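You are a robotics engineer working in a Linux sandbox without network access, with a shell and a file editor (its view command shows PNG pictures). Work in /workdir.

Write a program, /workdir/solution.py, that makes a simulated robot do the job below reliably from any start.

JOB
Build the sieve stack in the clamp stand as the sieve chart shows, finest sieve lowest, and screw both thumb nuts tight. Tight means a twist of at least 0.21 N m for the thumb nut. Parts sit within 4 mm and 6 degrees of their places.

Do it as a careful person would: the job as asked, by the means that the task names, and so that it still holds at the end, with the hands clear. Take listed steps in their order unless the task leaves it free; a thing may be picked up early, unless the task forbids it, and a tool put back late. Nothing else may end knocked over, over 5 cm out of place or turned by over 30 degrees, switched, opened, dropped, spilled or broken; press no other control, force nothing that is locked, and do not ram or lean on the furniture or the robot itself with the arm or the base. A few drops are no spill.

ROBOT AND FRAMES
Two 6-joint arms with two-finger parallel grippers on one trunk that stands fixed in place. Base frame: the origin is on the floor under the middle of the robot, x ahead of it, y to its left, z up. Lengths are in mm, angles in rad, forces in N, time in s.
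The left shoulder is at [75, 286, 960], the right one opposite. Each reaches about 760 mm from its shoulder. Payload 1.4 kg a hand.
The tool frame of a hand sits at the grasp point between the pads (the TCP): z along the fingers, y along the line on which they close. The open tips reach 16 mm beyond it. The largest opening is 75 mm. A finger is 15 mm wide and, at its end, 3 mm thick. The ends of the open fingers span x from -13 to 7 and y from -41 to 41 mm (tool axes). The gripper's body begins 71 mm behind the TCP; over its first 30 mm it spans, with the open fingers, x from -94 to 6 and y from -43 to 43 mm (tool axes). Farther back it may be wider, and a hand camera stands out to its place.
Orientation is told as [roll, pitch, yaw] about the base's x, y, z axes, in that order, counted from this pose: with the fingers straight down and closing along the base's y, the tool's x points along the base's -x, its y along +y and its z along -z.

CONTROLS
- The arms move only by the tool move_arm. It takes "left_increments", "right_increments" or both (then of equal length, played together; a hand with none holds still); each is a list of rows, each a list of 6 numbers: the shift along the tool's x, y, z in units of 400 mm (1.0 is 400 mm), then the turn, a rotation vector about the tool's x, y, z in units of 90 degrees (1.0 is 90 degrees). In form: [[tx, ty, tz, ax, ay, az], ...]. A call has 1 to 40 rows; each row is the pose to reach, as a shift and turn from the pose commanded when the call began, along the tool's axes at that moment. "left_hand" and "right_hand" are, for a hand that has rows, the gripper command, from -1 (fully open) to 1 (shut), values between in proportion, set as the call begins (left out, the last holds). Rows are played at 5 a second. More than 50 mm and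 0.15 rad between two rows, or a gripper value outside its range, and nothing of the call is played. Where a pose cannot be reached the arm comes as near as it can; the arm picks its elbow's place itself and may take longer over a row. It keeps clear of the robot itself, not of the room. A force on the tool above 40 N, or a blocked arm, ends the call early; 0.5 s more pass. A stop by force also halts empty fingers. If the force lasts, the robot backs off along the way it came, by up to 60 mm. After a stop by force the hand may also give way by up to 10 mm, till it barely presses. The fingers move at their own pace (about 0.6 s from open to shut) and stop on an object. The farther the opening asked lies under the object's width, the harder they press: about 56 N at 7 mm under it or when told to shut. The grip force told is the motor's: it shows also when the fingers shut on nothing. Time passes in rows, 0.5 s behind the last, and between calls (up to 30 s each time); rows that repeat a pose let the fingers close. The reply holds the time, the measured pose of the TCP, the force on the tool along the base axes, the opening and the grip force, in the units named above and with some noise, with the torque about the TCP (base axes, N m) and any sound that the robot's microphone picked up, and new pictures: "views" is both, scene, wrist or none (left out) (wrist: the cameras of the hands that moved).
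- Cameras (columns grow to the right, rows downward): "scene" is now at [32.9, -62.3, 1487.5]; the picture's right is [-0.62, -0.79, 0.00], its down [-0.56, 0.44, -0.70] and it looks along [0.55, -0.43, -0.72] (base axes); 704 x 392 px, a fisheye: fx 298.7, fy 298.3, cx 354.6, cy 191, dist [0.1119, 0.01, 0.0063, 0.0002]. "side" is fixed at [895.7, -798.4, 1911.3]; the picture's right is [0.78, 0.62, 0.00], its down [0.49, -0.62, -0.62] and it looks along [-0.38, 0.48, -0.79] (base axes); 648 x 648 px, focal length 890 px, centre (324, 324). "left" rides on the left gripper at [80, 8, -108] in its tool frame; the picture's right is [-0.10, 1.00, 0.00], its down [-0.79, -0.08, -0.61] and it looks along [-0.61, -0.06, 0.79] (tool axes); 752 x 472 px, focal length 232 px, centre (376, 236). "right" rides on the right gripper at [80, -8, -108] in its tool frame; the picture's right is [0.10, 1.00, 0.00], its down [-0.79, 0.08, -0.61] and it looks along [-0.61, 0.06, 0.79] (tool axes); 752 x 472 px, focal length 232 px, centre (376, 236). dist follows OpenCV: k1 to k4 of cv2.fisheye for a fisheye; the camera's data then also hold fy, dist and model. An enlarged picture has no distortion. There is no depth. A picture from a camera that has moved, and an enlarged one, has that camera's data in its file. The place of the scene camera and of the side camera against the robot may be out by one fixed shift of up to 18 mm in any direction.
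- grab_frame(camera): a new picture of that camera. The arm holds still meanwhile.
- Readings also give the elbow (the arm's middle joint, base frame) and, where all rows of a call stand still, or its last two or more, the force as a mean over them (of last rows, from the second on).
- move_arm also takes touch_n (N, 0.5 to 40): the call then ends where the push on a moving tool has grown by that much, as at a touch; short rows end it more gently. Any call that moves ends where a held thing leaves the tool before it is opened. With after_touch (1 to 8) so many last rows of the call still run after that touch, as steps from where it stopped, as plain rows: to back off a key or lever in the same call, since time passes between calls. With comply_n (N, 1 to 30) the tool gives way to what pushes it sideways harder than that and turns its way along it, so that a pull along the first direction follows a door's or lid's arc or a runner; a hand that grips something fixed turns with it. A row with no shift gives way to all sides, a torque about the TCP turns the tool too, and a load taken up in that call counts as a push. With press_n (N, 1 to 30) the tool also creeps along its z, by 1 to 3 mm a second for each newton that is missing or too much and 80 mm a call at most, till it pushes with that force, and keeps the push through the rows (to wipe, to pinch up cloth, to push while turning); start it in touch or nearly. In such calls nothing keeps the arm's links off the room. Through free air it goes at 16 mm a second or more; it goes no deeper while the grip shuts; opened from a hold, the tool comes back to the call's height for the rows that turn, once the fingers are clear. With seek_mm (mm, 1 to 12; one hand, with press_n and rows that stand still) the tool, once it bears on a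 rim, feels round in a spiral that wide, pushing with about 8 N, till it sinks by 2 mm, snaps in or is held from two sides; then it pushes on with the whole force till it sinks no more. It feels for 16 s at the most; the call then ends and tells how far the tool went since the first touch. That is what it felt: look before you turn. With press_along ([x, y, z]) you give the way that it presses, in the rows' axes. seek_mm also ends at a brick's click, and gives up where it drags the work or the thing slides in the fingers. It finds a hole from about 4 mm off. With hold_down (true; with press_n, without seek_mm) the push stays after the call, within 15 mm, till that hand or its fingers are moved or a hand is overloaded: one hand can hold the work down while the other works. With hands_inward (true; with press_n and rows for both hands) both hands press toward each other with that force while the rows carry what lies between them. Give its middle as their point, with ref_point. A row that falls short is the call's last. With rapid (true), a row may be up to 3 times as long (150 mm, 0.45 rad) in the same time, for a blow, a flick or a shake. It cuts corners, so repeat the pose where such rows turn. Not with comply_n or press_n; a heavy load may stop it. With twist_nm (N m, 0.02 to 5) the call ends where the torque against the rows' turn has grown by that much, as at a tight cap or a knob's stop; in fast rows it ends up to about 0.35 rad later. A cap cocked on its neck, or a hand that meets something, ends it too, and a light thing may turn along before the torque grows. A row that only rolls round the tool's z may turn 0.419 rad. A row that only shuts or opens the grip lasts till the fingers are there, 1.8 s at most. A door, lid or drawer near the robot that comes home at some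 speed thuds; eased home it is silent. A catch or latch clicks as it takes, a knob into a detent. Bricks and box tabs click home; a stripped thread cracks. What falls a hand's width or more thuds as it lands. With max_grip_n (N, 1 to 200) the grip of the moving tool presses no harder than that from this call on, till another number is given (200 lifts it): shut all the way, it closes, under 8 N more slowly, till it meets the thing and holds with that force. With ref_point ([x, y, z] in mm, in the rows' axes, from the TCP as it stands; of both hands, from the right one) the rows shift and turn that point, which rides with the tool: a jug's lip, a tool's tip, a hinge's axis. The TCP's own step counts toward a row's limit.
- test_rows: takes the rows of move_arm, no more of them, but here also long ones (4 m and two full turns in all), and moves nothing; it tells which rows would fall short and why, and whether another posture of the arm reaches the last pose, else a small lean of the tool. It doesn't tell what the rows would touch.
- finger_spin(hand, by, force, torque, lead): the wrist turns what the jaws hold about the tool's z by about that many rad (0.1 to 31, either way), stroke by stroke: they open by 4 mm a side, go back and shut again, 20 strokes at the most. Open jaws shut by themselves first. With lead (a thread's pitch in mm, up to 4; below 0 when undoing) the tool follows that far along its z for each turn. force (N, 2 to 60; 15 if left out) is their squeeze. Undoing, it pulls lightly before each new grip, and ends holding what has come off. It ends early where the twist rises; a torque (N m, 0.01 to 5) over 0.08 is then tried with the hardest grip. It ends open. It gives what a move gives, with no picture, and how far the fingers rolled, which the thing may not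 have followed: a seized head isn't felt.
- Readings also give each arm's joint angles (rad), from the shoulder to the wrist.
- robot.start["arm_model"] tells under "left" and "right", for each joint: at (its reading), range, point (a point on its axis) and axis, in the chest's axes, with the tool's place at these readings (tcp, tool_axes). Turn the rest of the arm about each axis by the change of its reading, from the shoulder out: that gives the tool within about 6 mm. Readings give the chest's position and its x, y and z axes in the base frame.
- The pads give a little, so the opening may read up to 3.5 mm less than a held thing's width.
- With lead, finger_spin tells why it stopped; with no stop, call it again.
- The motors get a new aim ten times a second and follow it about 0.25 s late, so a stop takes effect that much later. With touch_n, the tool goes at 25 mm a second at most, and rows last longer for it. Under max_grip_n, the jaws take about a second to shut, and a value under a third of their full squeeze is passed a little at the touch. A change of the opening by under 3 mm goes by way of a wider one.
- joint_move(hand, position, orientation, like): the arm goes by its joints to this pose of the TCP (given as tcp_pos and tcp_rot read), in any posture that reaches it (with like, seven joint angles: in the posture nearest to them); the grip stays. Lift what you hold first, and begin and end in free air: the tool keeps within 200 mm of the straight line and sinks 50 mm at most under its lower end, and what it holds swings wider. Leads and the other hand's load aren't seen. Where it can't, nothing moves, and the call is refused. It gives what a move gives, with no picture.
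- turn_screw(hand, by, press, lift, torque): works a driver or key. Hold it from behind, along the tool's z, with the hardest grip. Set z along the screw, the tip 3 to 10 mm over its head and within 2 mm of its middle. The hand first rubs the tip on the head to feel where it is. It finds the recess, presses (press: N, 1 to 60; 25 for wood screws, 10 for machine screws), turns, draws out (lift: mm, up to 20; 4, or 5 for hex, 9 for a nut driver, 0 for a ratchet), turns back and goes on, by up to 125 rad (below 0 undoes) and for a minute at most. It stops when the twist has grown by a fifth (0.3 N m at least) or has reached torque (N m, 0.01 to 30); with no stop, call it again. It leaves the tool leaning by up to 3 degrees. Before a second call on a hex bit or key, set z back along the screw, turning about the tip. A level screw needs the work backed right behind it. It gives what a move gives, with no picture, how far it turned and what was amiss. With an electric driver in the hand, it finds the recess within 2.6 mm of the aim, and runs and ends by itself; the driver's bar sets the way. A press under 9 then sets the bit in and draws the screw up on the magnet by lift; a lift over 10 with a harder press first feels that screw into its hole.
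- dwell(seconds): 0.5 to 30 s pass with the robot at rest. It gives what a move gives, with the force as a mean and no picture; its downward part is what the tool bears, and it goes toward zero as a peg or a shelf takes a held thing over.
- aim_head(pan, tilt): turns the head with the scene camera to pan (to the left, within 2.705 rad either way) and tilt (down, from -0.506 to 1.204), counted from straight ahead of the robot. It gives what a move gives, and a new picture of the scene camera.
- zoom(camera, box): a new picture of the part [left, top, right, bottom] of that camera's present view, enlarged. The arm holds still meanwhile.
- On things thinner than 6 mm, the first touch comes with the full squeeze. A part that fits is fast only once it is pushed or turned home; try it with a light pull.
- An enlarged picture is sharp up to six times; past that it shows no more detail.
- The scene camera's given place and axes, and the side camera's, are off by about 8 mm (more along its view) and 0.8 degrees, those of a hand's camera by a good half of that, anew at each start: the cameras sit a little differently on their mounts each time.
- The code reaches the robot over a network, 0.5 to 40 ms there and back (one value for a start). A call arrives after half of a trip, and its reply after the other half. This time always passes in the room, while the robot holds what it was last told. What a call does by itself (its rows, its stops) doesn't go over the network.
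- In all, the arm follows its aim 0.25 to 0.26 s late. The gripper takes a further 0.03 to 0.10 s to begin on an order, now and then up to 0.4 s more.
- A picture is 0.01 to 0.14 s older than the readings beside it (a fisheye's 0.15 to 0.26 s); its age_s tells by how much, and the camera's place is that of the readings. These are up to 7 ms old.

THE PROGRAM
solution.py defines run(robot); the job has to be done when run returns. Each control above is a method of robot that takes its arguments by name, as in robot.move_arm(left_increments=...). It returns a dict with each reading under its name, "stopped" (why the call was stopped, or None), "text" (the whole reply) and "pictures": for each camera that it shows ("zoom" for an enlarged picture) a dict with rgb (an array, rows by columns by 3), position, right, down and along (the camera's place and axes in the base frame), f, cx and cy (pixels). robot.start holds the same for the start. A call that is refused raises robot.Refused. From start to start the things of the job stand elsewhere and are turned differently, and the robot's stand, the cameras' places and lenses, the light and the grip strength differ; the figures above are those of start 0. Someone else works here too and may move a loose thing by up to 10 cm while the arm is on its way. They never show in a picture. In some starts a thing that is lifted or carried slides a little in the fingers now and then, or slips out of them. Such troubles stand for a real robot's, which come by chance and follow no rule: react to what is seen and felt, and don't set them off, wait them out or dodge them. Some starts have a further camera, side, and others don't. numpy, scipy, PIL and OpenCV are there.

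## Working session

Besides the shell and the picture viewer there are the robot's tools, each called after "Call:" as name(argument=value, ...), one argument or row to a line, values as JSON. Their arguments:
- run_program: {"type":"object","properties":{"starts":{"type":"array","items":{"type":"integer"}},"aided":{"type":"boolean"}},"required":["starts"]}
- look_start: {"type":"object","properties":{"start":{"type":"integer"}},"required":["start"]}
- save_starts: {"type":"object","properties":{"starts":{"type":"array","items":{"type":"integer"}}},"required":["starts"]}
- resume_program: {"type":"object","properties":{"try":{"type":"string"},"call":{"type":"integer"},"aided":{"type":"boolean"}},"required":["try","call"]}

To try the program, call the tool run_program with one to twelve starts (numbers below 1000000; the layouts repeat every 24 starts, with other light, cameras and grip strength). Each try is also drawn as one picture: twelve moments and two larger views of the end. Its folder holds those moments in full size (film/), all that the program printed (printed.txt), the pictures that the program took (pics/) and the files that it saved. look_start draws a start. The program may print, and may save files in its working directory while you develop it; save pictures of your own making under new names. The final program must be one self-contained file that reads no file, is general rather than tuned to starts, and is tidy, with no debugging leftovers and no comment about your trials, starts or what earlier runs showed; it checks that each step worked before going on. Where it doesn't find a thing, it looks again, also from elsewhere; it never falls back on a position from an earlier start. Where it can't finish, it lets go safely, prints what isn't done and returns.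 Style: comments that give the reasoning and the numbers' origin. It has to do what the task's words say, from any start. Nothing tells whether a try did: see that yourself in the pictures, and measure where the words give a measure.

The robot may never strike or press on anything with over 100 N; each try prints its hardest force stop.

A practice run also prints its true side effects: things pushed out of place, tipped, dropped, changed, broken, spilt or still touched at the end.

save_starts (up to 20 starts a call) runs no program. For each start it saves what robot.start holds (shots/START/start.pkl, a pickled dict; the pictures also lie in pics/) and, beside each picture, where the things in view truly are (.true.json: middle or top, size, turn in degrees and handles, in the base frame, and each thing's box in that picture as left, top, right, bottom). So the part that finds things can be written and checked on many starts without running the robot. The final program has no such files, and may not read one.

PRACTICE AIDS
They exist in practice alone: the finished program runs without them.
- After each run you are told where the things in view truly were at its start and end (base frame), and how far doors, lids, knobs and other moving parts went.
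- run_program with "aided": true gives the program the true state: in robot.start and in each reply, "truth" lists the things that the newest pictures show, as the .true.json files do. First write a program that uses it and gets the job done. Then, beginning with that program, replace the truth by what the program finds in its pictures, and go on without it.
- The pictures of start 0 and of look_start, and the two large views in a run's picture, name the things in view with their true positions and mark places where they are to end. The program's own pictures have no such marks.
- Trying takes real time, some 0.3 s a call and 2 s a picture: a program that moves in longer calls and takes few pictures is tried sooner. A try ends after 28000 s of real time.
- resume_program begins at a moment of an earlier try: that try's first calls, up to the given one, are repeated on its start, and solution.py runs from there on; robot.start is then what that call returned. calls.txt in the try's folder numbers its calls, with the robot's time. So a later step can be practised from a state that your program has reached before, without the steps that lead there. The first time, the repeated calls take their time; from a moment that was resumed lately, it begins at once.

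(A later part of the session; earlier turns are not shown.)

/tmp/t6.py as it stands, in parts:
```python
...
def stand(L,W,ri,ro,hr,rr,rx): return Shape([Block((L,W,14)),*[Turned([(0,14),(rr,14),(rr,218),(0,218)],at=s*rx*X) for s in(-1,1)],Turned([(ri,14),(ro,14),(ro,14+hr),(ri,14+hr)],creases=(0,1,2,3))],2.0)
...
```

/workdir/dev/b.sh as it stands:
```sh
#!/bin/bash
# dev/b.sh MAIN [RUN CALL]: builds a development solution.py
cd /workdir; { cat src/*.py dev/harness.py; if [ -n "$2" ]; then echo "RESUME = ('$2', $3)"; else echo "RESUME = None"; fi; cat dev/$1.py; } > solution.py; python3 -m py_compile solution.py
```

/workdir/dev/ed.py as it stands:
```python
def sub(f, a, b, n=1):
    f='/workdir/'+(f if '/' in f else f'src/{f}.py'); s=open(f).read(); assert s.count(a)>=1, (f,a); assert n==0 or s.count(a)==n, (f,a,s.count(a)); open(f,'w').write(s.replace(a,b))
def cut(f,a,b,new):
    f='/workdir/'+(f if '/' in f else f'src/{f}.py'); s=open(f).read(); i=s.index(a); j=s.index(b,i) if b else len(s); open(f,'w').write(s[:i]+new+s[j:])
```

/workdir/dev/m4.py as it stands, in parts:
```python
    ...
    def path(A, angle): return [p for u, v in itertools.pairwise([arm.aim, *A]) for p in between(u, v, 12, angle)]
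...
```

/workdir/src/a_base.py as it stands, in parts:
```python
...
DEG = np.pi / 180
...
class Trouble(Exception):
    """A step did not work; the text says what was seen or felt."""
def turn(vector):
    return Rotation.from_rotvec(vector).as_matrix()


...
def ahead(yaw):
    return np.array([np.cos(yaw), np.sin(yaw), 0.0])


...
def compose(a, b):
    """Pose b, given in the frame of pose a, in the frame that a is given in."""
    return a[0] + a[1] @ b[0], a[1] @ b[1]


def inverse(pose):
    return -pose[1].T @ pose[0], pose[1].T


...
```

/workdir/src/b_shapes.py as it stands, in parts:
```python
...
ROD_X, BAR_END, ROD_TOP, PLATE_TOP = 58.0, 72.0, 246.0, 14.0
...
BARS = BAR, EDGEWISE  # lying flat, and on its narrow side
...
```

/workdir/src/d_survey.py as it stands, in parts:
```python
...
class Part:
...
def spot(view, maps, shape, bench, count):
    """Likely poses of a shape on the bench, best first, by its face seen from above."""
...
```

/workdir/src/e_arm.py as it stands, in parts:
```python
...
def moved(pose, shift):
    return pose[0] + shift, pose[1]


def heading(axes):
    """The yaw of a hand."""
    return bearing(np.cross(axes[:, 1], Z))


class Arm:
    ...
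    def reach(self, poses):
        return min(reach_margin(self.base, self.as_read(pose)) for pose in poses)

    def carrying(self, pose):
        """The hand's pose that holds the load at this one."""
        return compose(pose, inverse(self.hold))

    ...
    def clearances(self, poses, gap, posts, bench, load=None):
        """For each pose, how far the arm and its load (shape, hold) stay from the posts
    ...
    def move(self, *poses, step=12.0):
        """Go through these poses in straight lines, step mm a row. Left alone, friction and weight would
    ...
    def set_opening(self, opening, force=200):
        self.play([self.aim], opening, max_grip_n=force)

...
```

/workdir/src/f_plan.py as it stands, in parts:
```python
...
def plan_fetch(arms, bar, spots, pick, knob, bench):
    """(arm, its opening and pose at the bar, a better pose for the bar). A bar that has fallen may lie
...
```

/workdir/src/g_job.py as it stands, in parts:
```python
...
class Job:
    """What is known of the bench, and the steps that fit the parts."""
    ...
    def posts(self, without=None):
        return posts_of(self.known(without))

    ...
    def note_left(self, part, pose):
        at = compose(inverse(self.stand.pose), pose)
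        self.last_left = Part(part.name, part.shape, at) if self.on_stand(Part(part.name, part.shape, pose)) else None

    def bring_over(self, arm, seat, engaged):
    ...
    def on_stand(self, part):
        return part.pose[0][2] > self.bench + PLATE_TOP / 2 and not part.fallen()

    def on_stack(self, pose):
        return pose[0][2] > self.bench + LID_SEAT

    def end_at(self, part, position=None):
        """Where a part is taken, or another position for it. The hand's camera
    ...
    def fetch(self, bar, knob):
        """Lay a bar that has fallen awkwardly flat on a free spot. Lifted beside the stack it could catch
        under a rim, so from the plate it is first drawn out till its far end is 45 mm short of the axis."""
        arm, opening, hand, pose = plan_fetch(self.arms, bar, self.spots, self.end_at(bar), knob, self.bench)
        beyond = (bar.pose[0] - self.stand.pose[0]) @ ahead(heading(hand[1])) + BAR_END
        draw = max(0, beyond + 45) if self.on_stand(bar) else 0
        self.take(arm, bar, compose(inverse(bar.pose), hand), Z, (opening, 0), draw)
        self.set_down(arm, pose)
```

```bash
cd /workdir; cat src/e_arm.py; cat src/i_run.py; cat dev/m11.py
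```

```text
# ---------------------------------------------------------------------------
# The arms: reach, clearance, moves and the hand's camera.
# ---------------------------------------------------------------------------

# Link lengths from robot.start["arm_model"]: the first joint's place, then the
# offset to the shoulder, upper arm, cranked forearm, wrist, hand, and the TCP
# beside the hand's axis.
ARM_BASE = np.array([60.0, 300.0, 960.0])
SHOULDER, UPPER_ARM, FOREARM, CRANK = 20.0, 264.0, np.hypot(245, 60), np.arctan2(60, 245)
WRIST, HAND, TCP_ASIDE = 73.95, 166.4, 44.0
# The joints' ranges, less 0.03 for the lead of the commands. The
# elbow stays open enough for the wrist to pass the shoulder.
LOWEST = np.array([-2.5, -1.53, CRANK, -1.536, -1.536, -2.06])
HIGHEST = np.array([2.5, 2.06, 2.9, 1.536, 1.536, 2.06])
# Friction holds each joint this far behind its command, whichever way it goes.
STICKING = np.array([0.001, 0.0055, 0.0015, 0.013, 0.009, 0.009])
MOST_SAG = STICKING + 0.01
STIFFNESS = np.array([400, 400, 400, 13, 13, 8.5])  # N m a rad, from how the joints yield under a known force
WIDEST = 75.0
# Posts (x, y, top, radius) that cover the trunk's beam and the arms' feet on it.
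TRUNK = np.array([(0, y, 850, 158) for y in range(-360, 361, 60)] + [(60, y, 1020, 52) for y in (-300, 300)])


def posture(base, pose):
    """The six joint angles for a pose, and how many mm more the arm could stretch.
    Toward a pose that is too far, the arm reaches with its elbow still bent by 0.2."""
    position, axes = pose
    wrist = position - HAND * axes[:, 2] - TCP_ASIDE * axes[:, 0] - base
    out = unit(flat(wrist))
    across = np.cross(Z, out)
    link = unit(axes[:, 2] - (axes[:, 2] @ across) * across)
    x, z = (wrist - WRIST * link) @ out - SHOULDER, (wrist - WRIST * link)[2]
    bend = np.arccos(np.clip((x * x + z * z - UPPER_ARM ** 2 - FOREARM ** 2) / (2 * UPPER_ARM * FOREARM), -1, 0.98))
    lift = np.arctan2(x, z) - np.arctan2(FOREARM * np.sin(bend), UPPER_ARM + FOREARM * np.cos(bend))
    unrolled = np.cross(across, link)
    joints = [bearing(out), lift, bend + CRANK, wrap(np.arctan2(link @ out, link[2]) - lift - bend - CRANK),
              np.arcsin(np.clip(axes[:, 2] @ across, -1, 1)),
              np.arctan2(np.cross(unrolled, axes[:, 0]) @ axes[:, 2], unrolled @ axes[:, 0])]
    return np.array(joints), UPPER_ARM + FOREARM - np.hypot(x, z)


def links(base, joints):
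    """For six joint angles: the places of the elbow and of both wrist joints, and the hand's pose."""
    swing, lift, elbow, pitch, sideways, roll = joints
    out, across = ahead(swing), ahead(swing + 90 * DEG)
    ways = np.array([np.sin(a) * out + np.cos(a) * Z for a in (lift, lift + elbow - CRANK, lift + elbow + pitch)])
    places = base + SHOULDER * out + np.cumsum(ways * [[UPPER_ARM], [FOREARM], [WRIST]], 0)
    unrolled, along = np.cross(across, ways[2]), np.cos(sideways) * ways[2] + np.sin(sideways) * across
    axes = turn(along * roll) @ np.c_[unrolled, np.cross(along, unrolled), along]
    return places, (places[2] + axes @ (TCP_ASIDE, 0, HAND), axes)


def reach_margin(base, pose):
    """How far a pose lies inside the arm's range, in 0.01 rad. A nearly stretched arm
    is unsteady, so a mm of stretch counts for less, and a folded elbow for more."""
    joints, stretch = posture(base, pose)
    return min(0.7 * stretch, *100 * np.delete(joints - LOWEST, 2), *100 * (HIGHEST - joints) * (1, 1, 2.5, 1, 1, 1))


@functools.cache
def hand_balls(side, gap):
    """Balls (x, y, z, radius) in the tool frame that cover the hand; the camera comes first."""
    balls = [(92, 9 * side, -122, 15)] + [(x, side * x / 10, -126, 8) for x in range(0, 80, 12)]
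    balls += [(x, y, -86, 15) for x in (-79, -55, -33, -9) for y in (-28, 0, 28)]
    balls += [(-TCP_ASIDE, 0, -130, 42)]
    backs, depths, thicknesses = np.array(FINGER[4:0:-1]).T
    for z in range(-65, 17, 9):
        back, thick = np.interp(z, depths, backs), np.interp(z, depths, thicknesses)
        balls += [(x, s * (gap / 2 + y), z, 0.5) for x in np.linspace(back, 7, int(2.7 - back / 10))
                  for y in (0, thick) for s in (-1, 1)]
    return np.array(balls)


def motor_balls(joints):
    """Balls in the tool frame that cover the motor on the back of
    the wrist, which is 56 mm square and ends 100 mm from its axis."""
    centres = np.array(list(itertools.product((-45, -65, -85), (-14, 14), (-14, 14))))
    centres = centres @ turn(-X * joints[4]) @ turn(Z * joints[5]) - (TCP_ASIDE, 0, HAND)
    return np.c_[centres, np.full(len(centres), 18)]


def between(a, b, step=20.0, angle=0.1):
    """Evenly spaced poses after a, up to b."""
    rotation = turn_vector(b[1] @ a[1].T)
    n = int(max(norm(b[0] - a[0]) / step, norm(rotation) / angle)) + 1
    return [(a[0] + (b[0] - a[0]) * k / n, turn(rotation * k / n) @ a[1]) for k in range(1, n + 1)]


def moved(pose, shift):
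    return pose[0] + shift, pose[1]


def heading(axes):
    """The yaw of a hand."""
    return bearing(np.cross(axes[:, 1], Z))


class Arm:
    """One arm with its hand and camera. Poses are in the frame in which the parts were
    found; the readings differ from it by offset and skew, which the camera keeps up to date."""

    def __init__(self, robot, name):
        self.robot, self.name, self.other = robot, name, None
        self.side = 1 if name == "left" else -1
        self.base = ARM_BASE * (1, self.side, 1)
        self.offset, self.skew = np.zeros(3), LEVEL
        self.sag = np.zeros(6)  # how far weight holds each joint off its command
        self.mount, self.calibrated = (np.zeros(3), LEVEL), False
        self.held = self.hold = None  # the part in the hand, and its pose in the tool frame
        self.openings = None  # the one that frees that part, and the one that holds it
        self.taken_at = None  # where that part stood, and the offset and skew there
        self.tilts_tried = []  # on the part that is to be fitted next
        self.free_height = 0.0  # the hand must rise to this before it may go anywhere else
        self.read(robot.start)
        self.aim = self.reading
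        self.camera = View.of(robot.start["pictures"][name], inverse(self.reading))

    def read(self, reply):
        self.reading = (np.array(reply[self.name + "_tcp_pos"], float),
                        Rotation.from_euler("xyz", reply[self.name + "_tcp_rot"]).as_matrix() @ FINGERS_DOWN)
        self.gap = reply[self.name + "_finger_gap"]
        self.torque = reply[self.name + "_wrist_torque"][2]
        self.from_camera = None

    @property
    def pose(self):
        return self.reading[0] - self.offset, self.skew @ self.reading[1]

    def as_read(self, pose):
        return pose[0] + self.offset, self.skew.T @ pose[1]

    def joints(self, pose):
        return np.clip(posture(self.base, self.as_read(pose))[0], LOWEST, HIGHEST)

    def reach(self, poses):
        return min(reach_margin(self.base, self.as_read(pose)) for pose in poses)

    def carrying(self, pose):
        """The hand's pose that holds the load at this one."""
        return compose(pose, inverse(self.hold))

    def leaning(self, pose):
        """The axes with which the load can be held at this pose. The arm is unsteady in the last 18 mm of
        its stretch, so there the load leans back by up to 4 degrees, which each rim and rod still takes."""
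        for angle in np.arange(5) * DEG:
            axes = pose[1] @ turn(-angle * Y)
            if posture(self.base, self.as_read(self.carrying((pose[0], axes))))[1] > 18:
                break
        return axes

    def clearances(self, poses, gap, posts, bench, load=None):
        """For each pose, how far the arm and its load (shape, hold) stay from the posts
        and the trunk, and the camera, which hangs under a tilted hand, from the bench."""
        posts = np.r_[posts, TRUNK - (*self.offset, 0)]
        balls = hand_balls(self.side, round(gap))
        if load:
            rim = [(*compose(load[1], (x * X + y * Y + radius * ahead(a), LEVEL))[0], 2)
                   for x, y, radius, _ in load[0].posts for a in np.arange(0, 2 * np.pi, 8 / radius)]
            balls = np.r_[balls, rim]
        found = []
        for pose in poses:
            joints = self.joints(pose)
            hand = np.r_[balls, motor_balls(joints)]
            elbow, *wrist = links(self.base - self.offset, joints)[0]
            at = np.r_[pose[0] + hand[:, :3] @ pose[1].T, wrist, np.linspace(wrist[0], elbow, 5)[1:3]]
            radii = np.r_[hand[:, 3], [52] * 4]  # wrist and forearm are up to 90 mm thick
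            aside = norm(at[:, None, :2] - posts[:, :2]) - posts[:, 3]
            over = at[:, None, 2] - posts[:, 2]
            apart = np.where((aside > 0) & (over > 0), np.hypot(aside, over), np.maximum(aside, over))
            found.append((apart - radii[:, None]).min(initial=at[0, 2] - radii[0] - bench))
        return np.array(found)

    def play(self, aims, opening=None, **options):
        """Command these poses, one a row."""
        if opening is not None:
            options[self.name + "_hand"] = 1 - 2 * opening / WIDEST
        aims = [aim for a, b in itertools.pairwise([self.aim, *aims]) for aim in between(a, b, 48, 0.145)]
        for first in range(0, len(aims), 40):
            steps = [compose(inverse(self.aim), aim) for aim in aims[first:first + 40]]
            options[self.name + "_increments"] = [np.r_[shift / 400, turn_vector(axes) / (90 * DEG)].tolist()
                                                  for shift, axes in steps]
            reply = self.robot.move_arm(**options)
            # After a stop both arms take the pose that they are in as their command, and swing back to it.
            cut_short = reply["stopped"] or any("out of reach" in key for key in reply)
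            self.read(self.robot.dwell(seconds=1) if cut_short else reply)
            self.aim = self.reading if cut_short else aims[first + len(steps) - 1]
            if reply["stopped"]:
                self.other.read(reply)
                self.other.aim = self.other.reading
                if "left the tool" in reply["stopped"]:
                    self.held = None
                    raise Trouble(f"the {self.name} hand has lost its hold")
                raise Trouble(f"the {self.name} arm was stopped ({reply['stopped']})")

    def move(self, *poses, step=12.0):
        """Go through these poses in straight lines, step mm a row. Left alone, friction and weight would
        put the hand up to 10 mm off, so each joint's command leads by what they take from it."""
        path = [self.pose]
        for pose in poses:
            path += between(path[-1], pose, step)
        joints = np.array([self.joints(pose) for pose in path])
        commands = joints[1:] + self.sag + STICKING * np.tanh(np.diff(joints, axis=0) / 0.0015)
        aims = [links(self.base, command)[1] for command in commands]
        self.play(aims + aims[-1:])
        # The sag is learnt in small steps, so that a hand that meets something does not come to press on it.
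        sag = self.sag + 0.4 * np.clip(joints[-1] - self.joints(self.pose), -0.006, 0.006)
        self.sag = np.clip(sag, -MOST_SAG, MOST_SAG)
        # More than that shows that a stop has left the robot with another command than was thought.
        error = compose(inverse(aims[-1]), links(self.base, commands[-1] + self.sag - sag)[1])
        self.aim = compose(self.aim, error)
        if norm(self.pose[0] - poses[-1][0]) > 25:
            raise Trouble(f"the {self.name} arm falls short")

    def pressing(self, aim, force):
        """The command that makes a hand which is held at aim push with this force."""
        joints = posture(self.base, aim)[0]
        levers = np.array([links(self.base, joints + 1e-3 * one)[1][0] - aim[0] for one in np.eye(6)])
        return links(self.base, np.clip(joints + levers @ force / STIFFNESS, LOWEST, HIGHEST))[1]

    def set_opening(self, opening, force=200):
        self.play([self.aim], opening, max_grip_n=force)

    def holding(self):
        """Whether something still keeps the fingers from the opening that they were told."""
        if self.held and abs(self.gap - self.openings[1]) < 2.5:
            self.held = None
        return self.held is not None

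    def settle(self, goal, aside=1.0, up=2.0, tries=4):
        """Bring the hand within these distances of goal; each move scatters by about 0.6 mm."""
        for _ in range(tries):
            lack = goal[0] - self.pose[0]
            if norm(lack[:2]) < aside and abs(lack[2]) < up and norm(turn_vector(goal[1] @ self.pose[1].T)) < 1.2 * DEG:
                break
            self.move(goal)

    def rise(self):
        self.settle(moved(self.pose, max(0, self.free_height - self.pose[0][2]) * Z), 5, 6, 2)

    def lower(self, goal):
        """Sink to goal in steps of 6 mm. Where the hand stays 6 mm
        behind, it presses with about 4 N; it then eases off and stops."""
        for pose in between(moved(goal, (self.pose[0] - goal[0]) * Z), goal, 6):
            self.move(pose)
            if (self.pose[0] - pose[0])[2] > 6:
                return self.move(self.pose)

    def route(self, goal, posts, bench):
        """Poses that lead to goal: straight if that is free, else drawn back or lifted on the way."""
        start = self.pose
        load = self.held and (self.held.shape, self.hold)

        high = max(start[0][2], goal[0][2])
        middle = between(start, goal, norm(goal[0] - start[0]) * 0.6 + 1e-6, 9)[0]
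        if self.reach([middle]) < 5:  # the wrist must go the long way round
            middle = middle[0], links(self.base, (self.joints(start) + self.joints(goal)) / 2)[1][1]
        routes = [[goal], [moved(start, (high - start[0][2]) * Z), moved(goal, (high - goal[0][2]) * Z), goal]]
        for back, up, home in itertools.product((0, 50, 100, 150, 200, -50), (0, 40, 80), (self.base, -1e4 * X)):
            a, b, c = (moved(pose, up * Z + back * unit(flat(home - pose[0]))) for pose in (start, middle, goal))
            routes += [[b, goal], [a, goal], [c, goal], [a, c, goal]]
        # 25 mm of room are wanted, less only near an end that has less itself.
        at_ends = self.clearances([start, goal], self.gap, posts, bench, load)
        best, most = None, -np.inf
        for route in routes:
            poses = [p for a, b in itertools.pairwise([start, *route]) for p in between(a, b, 15)]
            if self.reach(poses) > min(3, self.reach([start, goal]) - 1):
                room = self.clearances(poses, self.gap, posts, bench, load)
                distances = norm(np.array([[position - start[0], position - goal[0]] for position, _ in poses]))
                spare = (room - (at_ends - 3 + 0.15 * distances).min(1, initial=25)).min()
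                if spare > most and room.min() > min(6, at_ends.min() - 4):
                    best, most = route, spare
                if most > 0:
                    break
        if best is None or self.reach([goal]) < 0:
            raise Trouble(f"the {self.name} arm has no free way")
        return best

    def outline(self, shape, pose):
        """Points on the edges that a shape would show to the camera."""
        return pose[0] + shape.edges(pose, self.camera_pose()[0])[0] @ pose[1].T

    def view(self, points, margin):
        """An enlarged picture that shows these points, as far as the camera can, with margin mm around them."""
        to_camera = compose(self.mount, inverse(self.pose))
        points = to_camera[0] + points @ to_camera[1].T
        points = points[self.camera.shows(self.camera.pixels(points))]
        if not len(points):
            raise Trouble(f"the {self.name} hand's camera looks past its work")
        pixels = self.camera.pixels(points)
        size = np.array(self.camera.rgb.shape[1::-1])
        border = margin * self.camera.f / ((points - self.camera.eye) @ self.camera.axes[:, 2:])
        low, high = np.maximum((pixels - border).min(0), 0), np.minimum((pixels + border).max(0), size)
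        half = size / 2 * np.clip(((high - low) / size).max(), 1 / 6, 0.98)
        middle = np.clip((low + high) / 2, half + 1, size - half - 1)
        box = np.r_[middle - half, middle + half].round().astype(int).tolist()
        picture = self.robot.zoom(camera=self.name, box=box)["pictures"]["zoom"]
        view = View.of(picture)
        # A picture's camera pose disagrees with the hand's reading by up to 2 mm, so it
        # only serves to tell how far the arm has crept on since the first look from here.
        self.from_camera = self.from_camera or compose(inverse((view.eye, view.axes)), self.reading)
        self.reading = compose((view.eye, view.axes), self.from_camera)
        view.eye, view.axes = self.camera_pose()
        return view

    def camera_pose(self):
        return compose(compose(self.pose, inverse(self.mount)), (self.camera.eye, self.camera.axes))

    def calibrate_camera(self):
        """The camera sits up to 15 mm from where it is told; the open fingertips show where.
        Where they do not stand out, the hand is turned to put something else behind them."""
        self.set_opening(WIDEST)
        best = 0.6
        for yaw in (0, -30, 60, -90):
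            if yaw:
                self.move((self.pose[0], turn(Z * yaw * DEG * self.side) @ self.pose[1]))
            tips = self.pose[0] + np.array([(7, 45, 16), (-18, -45, -12)]) @ self.pose[1].T
            fit = locate(self.view(tips, 20), FINGERTIPS, self.pose, 20, 0.5 * DEG, 0.5 * DEG)
            if fit.support > best:
                self.mount = compose(self.mount, compose(inverse(self.pose), fit.pose))
                best, self.calibrated = fit.support, True
            if best > 0.75:
                break
        if not self.calibrated:
            raise Trouble(f"the {self.name} hand's camera does not make out its fingertips")

    def in_the_way(self):
        """What rides with the hand and hides things from its camera."""
        load = [(self.held.shape, compose(self.pose, self.hold))] if self.held else []
        return [(gripper(self.gap), self.pose)] + load

    def correct(self, seen, true):
        """Take it that a thing seen at one pose truly has the other: the hand is off by as much."""
        position, axes = compose(compose(true, inverse(seen)), self.pose)
        self.offset, self.skew = self.reading[0] - position, axes @ self.reading[1].T


# ---------------------------------------------------------------------------
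# The whole job.
# ---------------------------------------------------------------------------

TRIES = 10


def steps_of(job):
    """The steps as (what they do, how). The bar rocks on the lid's knob, so neither nut
    gets tight before both are down; and the work on a nut may shift the stand a little."""
    return [("find the parts", job.survey),
            *((f"fit the {name}", job.fit_next) for name, _ in SEATS),
            ("run the right nut down", lambda: screw(job, 0, Swing.run_down)),
            ("find the stand again", job.survey),
            ("screw the left nut tight", lambda: screw(job, 1, Swing.run_down, Swing.tighten)),
            ("find the stand again", job.survey),
            ("screw the right nut tight", lambda: screw(job, 0, Swing.tighten)),
            ("look the finished stack over", job.survey)]


def attempt(job, what, step):
    """Do a step. After a failure the hand is emptied and all is looked for anew."""
    for failures in range(TRIES):
        try:
            job.troubled = failures > 0
            if job.troubled:
                job.back_out()
                job.survey()
            step()
            return True
        except (Trouble, job.robot.Refused, ValueError) as trouble:  # the last, where a fit has nothing to go by
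            print(f"Could not {what}: {trouble}.")
    return False


def clear_hands(job):
    """Put down whatever is held and park the arms."""
    for step in (job.back_out, job.park_all):
        try:
            step()
        except (Trouble, job.robot.Refused) as trouble:
            print(f"Could not clear the hands: {trouble}.")


def run(robot):
    job = Job(robot)
    steps = steps_of(job)
    while steps and attempt(job, *steps[0]):
        steps.pop(0)
    clear_hands(job)
    if steps:
        print("Not done: " + ", ".join(what for what, _ in steps) + ".")
    else:
        print("The stack is built and both nuts are tight.")
import glob, json
TRIES = 4
def rec_tiles(run, k):
    fs = sorted(glob.glob(f'/workdir/runs/{run}/pics/*.png'), key=lambda f: int(os.path.basename(f).split('_')[0]))
    i = [j for j, f in enumerate(fs) if 'scene' in f][k]; T = []
    for f in fs[i + 1:i + 9]:
        p = json.load(open(f[:-4] + '.json')); p['rgb'] = np.array(Image.open(f).convert('RGB')); T.append(View.of(p))
    return T
_pf = plan_fetch
def plan_fetch(arms, bar, *a):
    r = arm, op, hand, pose = _pf(arms, bar, *a)
    print(SPY.n, 'FETCH', SHN[id(bar.shape)], bar.pose[0], round(lean(bar.pose[1]) / DEG), arm.name, round(op), compose(inverse(bar.pose), (hand[0] + hand[1] @ TIP_CORNER, LEVEL))[0], hand[1][:, 2] * 10, 'to', pose[0], pose[1][:, 2] * 10, _tp(bar)); return r
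def main(job):
    SPY.start = dict(SPY.start, pictures={n: SPY.grab_frame(camera=n)['pictures'][n] for n in ('left', 'right')})
    job = Job(SPY); T0 = rec_tiles('051_start254', 1)
    job.bench = bench_height(T0); st = find_parts(T0, job.bench, ['stand'], [])[0]
    job.stand = Part('stand', STAND, standing(st.pose[0], bearing(st.pose[1][:, 0]) % np.pi))
    job.spots = [p.pose[0] for p in find_parts(T0, job.bench, [n for n, _ in SEATS], [job.stand])]; job.first_tiles = T0
    job.fitted = [Part(n, SHAPES[n], (at, LEVEL)) for n, at in SEATS[:8]]; job.to_fit = list(SEATS[8:]); job.assemble()
    job.last_left = Part('bar', BAR, standing(BAR_SEAT * Z, -90 * DEG)); first = [1]
    def step():
        if first: first.pop(); raise Trouble('dropped')
        job.fit_next()
    print(attempt(job, 'fit the bar', step), SPY.n)
    clear_hands(job)
```

```bash
cd /workdir; export OMP_NUM_THREADS=1 OPENBLAS_NUM_THREADS=1
cat > /tmp/e1.py <<'EOF'
import sys; sys.path.insert(0,'dev')
from ed import *
sub('g_job','''        at = compose(inverse(self.stand.pose), pose)
        self.last_left = Part(part.name, part.shape, at) if self.on_stand(Part(part.name, part.shape, pose)) else None
''','''        at_seat = self.on_stack(pose) if part.shape in BARS else self.on_stand(Part(part.name, part.shape, pose))
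        self.last_left = Part(part.name, part.shape, compose(inverse(self.stand.pose), pose)) if at_seat else None
''')
sub('g_job','''        """Lay a bar that has fallen awkwardly flat on a free spot. Lifted beside the stack it could catch
        under a rim, so from the plate it is first drawn out till its far end is 45 mm short of the axis."""
        arm, opening, hand, pose = plan_fetch(self.arms, bar, self.spots, self.end_at(bar), knob, self.bench)
        beyond = (bar.pose[0] - self.stand.pose[0]) @ ahead(heading(hand[1])) + BAR_END
        draw = max(0, beyond + 45) if self.on_stand(bar) else 0
''','''        """Lay a bar that has fallen awkwardly flat on a free spot. Lifted beside the stack it could catch under a rim,
        so from the plate it is first drawn out, as the arm allows, till its far end is 45 mm short of the axis."""
        arm, opening, hand, pose = plan_fetch(self.arms, bar, self.spots, self.end_at(bar), knob, self.bench)
        back = -ahead(heading(hand[1]))
        wanted = (self.stand.pose[0] - bar.pose[0]) @ back + BAR_END + 45 if self.on_stand(bar) else 0
        draw = max((d for d in np.arange(0, wanted, 5) if arm.reach([moved(hand, d * back)]) > 15), default=0)
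''')
EOF
python3 /tmp/e1.py; awk 'length>120{print FILENAME": "FNR}' src/*.py; grep -n "ENGAGED\[\|WAISTS\[\|RESTS\[\|GRIPS\[\|FACES\[" src/*.py; dev/b.sh m11
```

```text
src/d_survey.py:76:    (face, period), scale = FACES[shape], PLAN_SCALE
src/d_survey.py:196:    for rest in RESTS[shape]:
src/f_plan.py:35:    position = GRIPS[shape].height * Z - axes @ TIP_CORNER
src/f_plan.py:79:            room = arm.clearances(poses, max(GRIPS[shape][:2]) - 6, self.posts, bench).min() if reach > -10 else 0
src/f_plan.py:116:            opening = np.interp(askew, (0, 36 * DEG), (GRIPS[bar.shape].free, ASKEW_OPENING))
src/f_plan.py:162:    waist = part.pose[0] + WAISTS[part.shape][0] * part.pose[1][:, 2]
src/g_job.py:197:        view = way.arm.view(place + [(0, 0, 10)], 25 + WAISTS[part.shape][1])
src/g_job.py:280:        for up in np.arange(0, ENGAGED[part.shape], 10):
src/g_job.py:294:        self.take(carry.arm, part, grip_on(part.shape, carry.tilt), approach, GRIPS[part.shape][:2])
src/g_job.py:365:        opening = min(WAISTS[part.shape][1] + 22, WIDEST)
src/g_job.py:483:            self.set_on_stand(carry, position, ENGAGED[part.shape])
src/g_job.py:522:        posts, high = self.posts(), ENGAGED[shape] + 13
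src/g_job.py:547:        stations = (0, ENGAGED[BAR] + 15), (0, 10), (RETREAT, 10)
```

Call:
resume_program(
  try="051_start254",
  call=301,
  aided=true,
)

```text
start 254: the program ran to its end; ended at 697 s after 155 calls; force stops 0; side effects: none; picture: runs/055_start254/film.png
truly, at the start (base frame, mm): sieve pan middle [532.0, -2.0, 790.0], turned -95.0 degrees; test sieve middle [415.0, 4.0, 790.0], turned -1.0 degrees; test sieve middle [518.0, -492.0, 790.0], turned 66.0 degrees; test sieve middle [542.0, 82.0, 790.0], turned -90.0 degrees; test sieve middle [399.0, -82.0, 790.0], turned 178.0 degrees; test sieve middle [514.0, -274.0, 790.0], turned 7.0 degrees; test sieve middle [456.0, 92.0, 790.0], turned -80.0 degrees; sieve lid middle [417.0, -402.0, 786.0], turned -179.0 degrees; clamp bar middle [359.0, -236.0, 781.0], turned -92.0 degrees; spacer sleeve middle [344.0, -358.0, 783.0], turned 90.0 degrees; spacer sleeve middle [420.0, -204.0, 783.0], turned -84.0 degrees; thumb nut middle [350.0, 1.0, 782.0], turned 127.0 degrees; thumb nut middle [414.0, -320.0, 782.0], turned -49.0 degrees
truly, at the end (base frame, mm): sieve pan middle [516.0, -140.0, 804.0], turned -111.0 degrees; test sieve middle [516.0, -141.0, 828.0], turned -35.0 degrees; test sieve middle [517.0, -141.0, 852.0], turned 89.0 degrees; test sieve middle [517.0, -141.0, 876.0], turned -130.0 degrees; test sieve middle [517.0, -142.0, 900.0], turned 145.0 degrees; test sieve middle [517.0, -141.0, 924.0], turned 14.0 degrees; test sieve middle [516.0, -141.0, 948.0], turned -112.0 degrees; sieve lid middle [517.0, -141.0, 968.0], turned -146.0 degrees; clamp bar middle [515.0, -139.0, 985.0], turned 90.0 degrees; spacer sleeve middle [344.0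, -358.0, 783.0], turned 90.0 degrees; spacer sleeve middle [420.0, -204.0, 783.0], turned -84.0 degrees; thumb nut middle [350.0, 1.0, 782.0], turned 127.0 degrees; thumb nut middle [414.0, -320.0, 782.0], turned -49.0 degrees
truly, parts that move: low spot switch turns from -18 (shut) to 18 (open) degrees: 18 at the start, 18 to 18 on the way, 18 at the end; high spot switch turns from -18 (shut) to 18 (open) degrees: 18 at the start, 18 to 18 on the way, 18 at the end
2 Could not fit the bar: dropped.
26 FETCH EDGEWISE [534.9 -93.6 812.7] 0 right 30 [-64.  -0.  11.] [ 7.9  2.7 -5.4] to [ 523.3 -498.5  798.7] [0.  6.7 7.4] ([535.0, -91.0, 801.0], 90)
True 153
calls 155 t 696.9 wall 254 {'grab_frame': (2, 1), 'move_arm': (100, 134), 'aim_head': (1, 1), 'zoom': (52, 39)}
```

View /workdir/runs/055_start254/film.png

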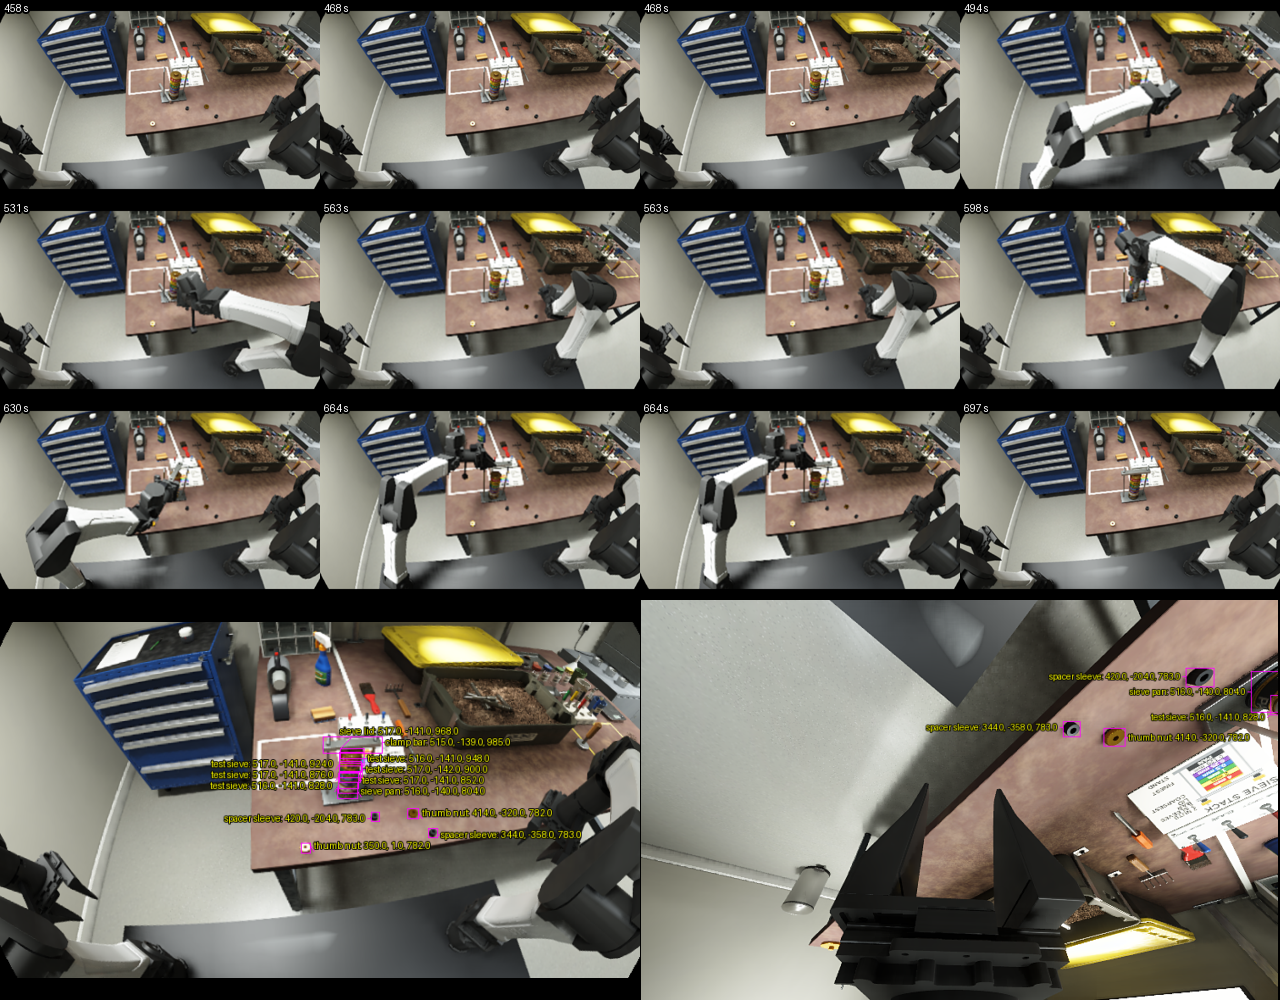

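```bash
cd /workdir; cat dev/b.sh; cp -r src src_old14; cat src/*.py > sol_055.py
```

```text
#!/bin/bash
# dev/b.sh MAIN [RUN CALL]: builds a development solution.py
cd /workdir; { cat src/*.py dev/harness.py; if [ -n "$2" ]; then echo "RESUME = ('$2', $3)"; else echo "RESUME = None"; fi; cat dev/$1.py; } > solution.py; python3 -m py_compile solution.py
```

```bash
cd /workdir; export OMP_NUM_THREADS=1 OPENBLAS_NUM_THREADS=1
{ cat dev/m11.py; cat <<'EOF'

_sd = Job.set_down; _once = [1]
def set_down(self, arm, pose):
    if _once:
        _once.pop()
        at = compose(arm.pose, arm.hold)
        fw = ahead(heading(arm.pose[1]))
        goals = [arm.carrying((at[0] + 5 * fw - 20 * Z, at[1] @ turn(X * r * DEG))) for r in (-50, 50)]
        arm.move(max(goals, key=lambda g: min(arm.reach([g]), arm.clearances([g], 30, self.posts(), self.bench).min())))
        arm.held = None
        arm.set_opening(50)
        raise Trouble('dropped on purpose')
    return _sd(self, arm, pose)
Job.set_down = set_down
EOF
} > dev/m12.py; dev/b.sh m12
```

```text
(no output)
```

Call:
resume_program(
  try="051_start254",
  call=301,
  aided=true,
)

```text
start 254: the program ran to its end; ended at 725 s after 150 calls; force stops 0; side effects: none; picture: runs/056_start254/film.png
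truly, at the start (base frame, mm): sieve pan middle [532.0, -2.0, 790.0], turned -95.0 degrees; test sieve middle [415.0, 4.0, 790.0], turned -1.0 degrees; test sieve middle [518.0, -492.0, 790.0], turned 66.0 degrees; test sieve middle [542.0, 82.0, 790.0], turned -90.0 degrees; test sieve middle [399.0, -82.0, 790.0], turned 178.0 degrees; test sieve middle [514.0, -274.0, 790.0], turned 7.0 degrees; test sieve middle [456.0, 92.0, 790.0], turned -80.0 degrees; sieve lid middle [417.0, -402.0, 786.0], turned -179.0 degrees; clamp bar middle [359.0, -236.0, 781.0], turned -92.0 degrees; spacer sleeve middle [344.0, -358.0, 783.0], turned 90.0 degrees; spacer sleeve middle [420.0, -204.0, 783.0], turned -84.0 degrees; thumb nut middle [350.0, 1.0, 782.0], turned 127.0 degrees; thumb nut middle [414.0, -320.0, 782.0], turned -49.0 degrees
truly, at the end (base frame, mm): sieve pan middle [516.0, -140.0, 804.0], turned -113.0 degrees; test sieve middle [516.0, -140.0, 828.0], turned -39.0 degrees; test sieve middle [517.0, -140.0, 852.0], turned 85.0 degrees; test sieve middle [517.0, -140.0, 876.0], turned -134.0 degrees; test sieve middle [517.0, -140.0, 900.0], turned 141.0 degrees; test sieve middle [517.0, -140.0, 924.0], turned 10.0 degrees; test sieve middle [517.0, -140.0, 948.0], turned -115.0 degrees; sieve lid middle [517.0, -140.0, 968.0], turned -149.0 degrees; clamp bar middle [515.0, -140.0, 985.0], turned 91.0 degrees; spacer sleeve middle [344.0, -358.0, 783.0], turned 90.0 degrees; spacer sleeve middle [420.0, -204.0, 783.0], turned -84.0 degrees; thumb nut middle [350.0, 1.0, 782.0], turned 127.0 degrees; thumb nut middle [414.0, -320.0, 782.0], turned -49.0 degrees
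truly, parts that move: low spot switch turns from -18 (shut) to 18 (open) degrees: 18 at the start, 18 to 18 on the way, 18 at the end
2 Could not fit the bar: dropped.
26 FETCH EDGEWISE [534.9 -93.6 812.7] 0 right 30 [-64.  -0.  11.] [ 7.9  2.7 -5.4] to [ 523.3 -498.5  798.7] [0.  6.7 7.4] ([535.0, -91.0, 801.0], 90)
49 Could not fit the bar: dropped on purpose.
True 148
calls 150 t 725.4 wall 466 {'grab_frame': (2, 1), 'move_arm': (85, 277), 'aim_head': (2, 3), 'zoom': (61, 78)}
```

```bash
cd /workdir; for r in 050 051; do for d in runs/${r}_*; do echo $d $(ls -l --time-style=+%H:%M $d/pics | awk 'NR>1{print $6}' | sort | sed -n '1p;$p' | tr '\n' ' ') $(stat -c %y $d/film.png | cut -c12-16) $(wc -l < $d/calls.txt); done; done; cat src/*.py > solution.py; md5sum solution.py sol_055.py; python3 -m pyflakes solution.py 2>&1 | head; awk 'length>120' solution.py | wc -l; nproc; uptime
```

```text
runs/050_start240 00:00 00:00 00:00 1100
runs/050_start241 00:00 00:00 00:00 1052
runs/050_start242 00:00 00:00 00:00 1045
runs/050_start243 00:00 00:00 00:00 1052
runs/050_start244 00:00 00:00 00:00 1102
runs/050_start245 00:00 00:00 00:00 1061
runs/050_start246 00:00 00:00 00:00 1093
runs/050_start247 00:00 00:00 00:00 1115
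runs/050_start248 00:00 00:00 00:00 990
runs/050_start249 00:00 00:00 00:00 1114
runs/050_start250 00:00 00:00 00:00 1317
runs/050_start251 00:00 00:00 00:00 1147
runs/051_start252 00:00 00:00 00:00 1131
runs/051_start253 00:00 00:00 00:00 1047
runs/051_start254 00:00 00:00 00:00 490
runs/051_start255 00:00 00:00 00:00 1089
runs/051_start256 00:00 00:00 00:00 1116
runs/051_start257 00:00 00:00 00:00 1050
runs/051_start258 00:00 00:00 00:00 1106
runs/051_start259 00:00 00:00 00:00 1147
runs/051_start260 00:00 00:00 00:00 1108
runs/051_start261 00:00 00:00 00:00 1111
runs/051_start262 00:00 00:00 00:00 1025
runs/051_start263 00:00 00:00 00:00 1091
a34040348a49ce405323e1b75e0f6719  solution.py
a34040348a49ce405323e1b75e0f6719  sol_055.py
python3.13: No module named pyflakes
0
2
 10:22:37 up 21:33,  0 users,  load average: 0.12, 0.19, 0.58
```

```bash
cd /workdir; export OMP_NUM_THREADS=1 OPENBLAS_NUM_THREADS=1; timeout 100 python3 dev/mock.py 1 14 | tail -5; cat src/*.py > solution.py; md5sum solution.py
```

```text
14 [ 515. -140.] r38 r38 r38 r42 r38 r38 r38 r38 r38 l82 r38 r38 r38 r38 r~72..-45 l~7..-95 r~72..-45 | 566 calls 32s {}
a34040348a49ce405323e1b75e0f6719  solution.py
```

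```bash
cd /workdir; grep -H "^calls .* wall" runs/*/printed.txt | awk '{print $1,$2,$6}' | sed 's/runs\///; s/\/printed.txt:calls//' | tail -60 | column -c 160
```

```text
(no output)
```

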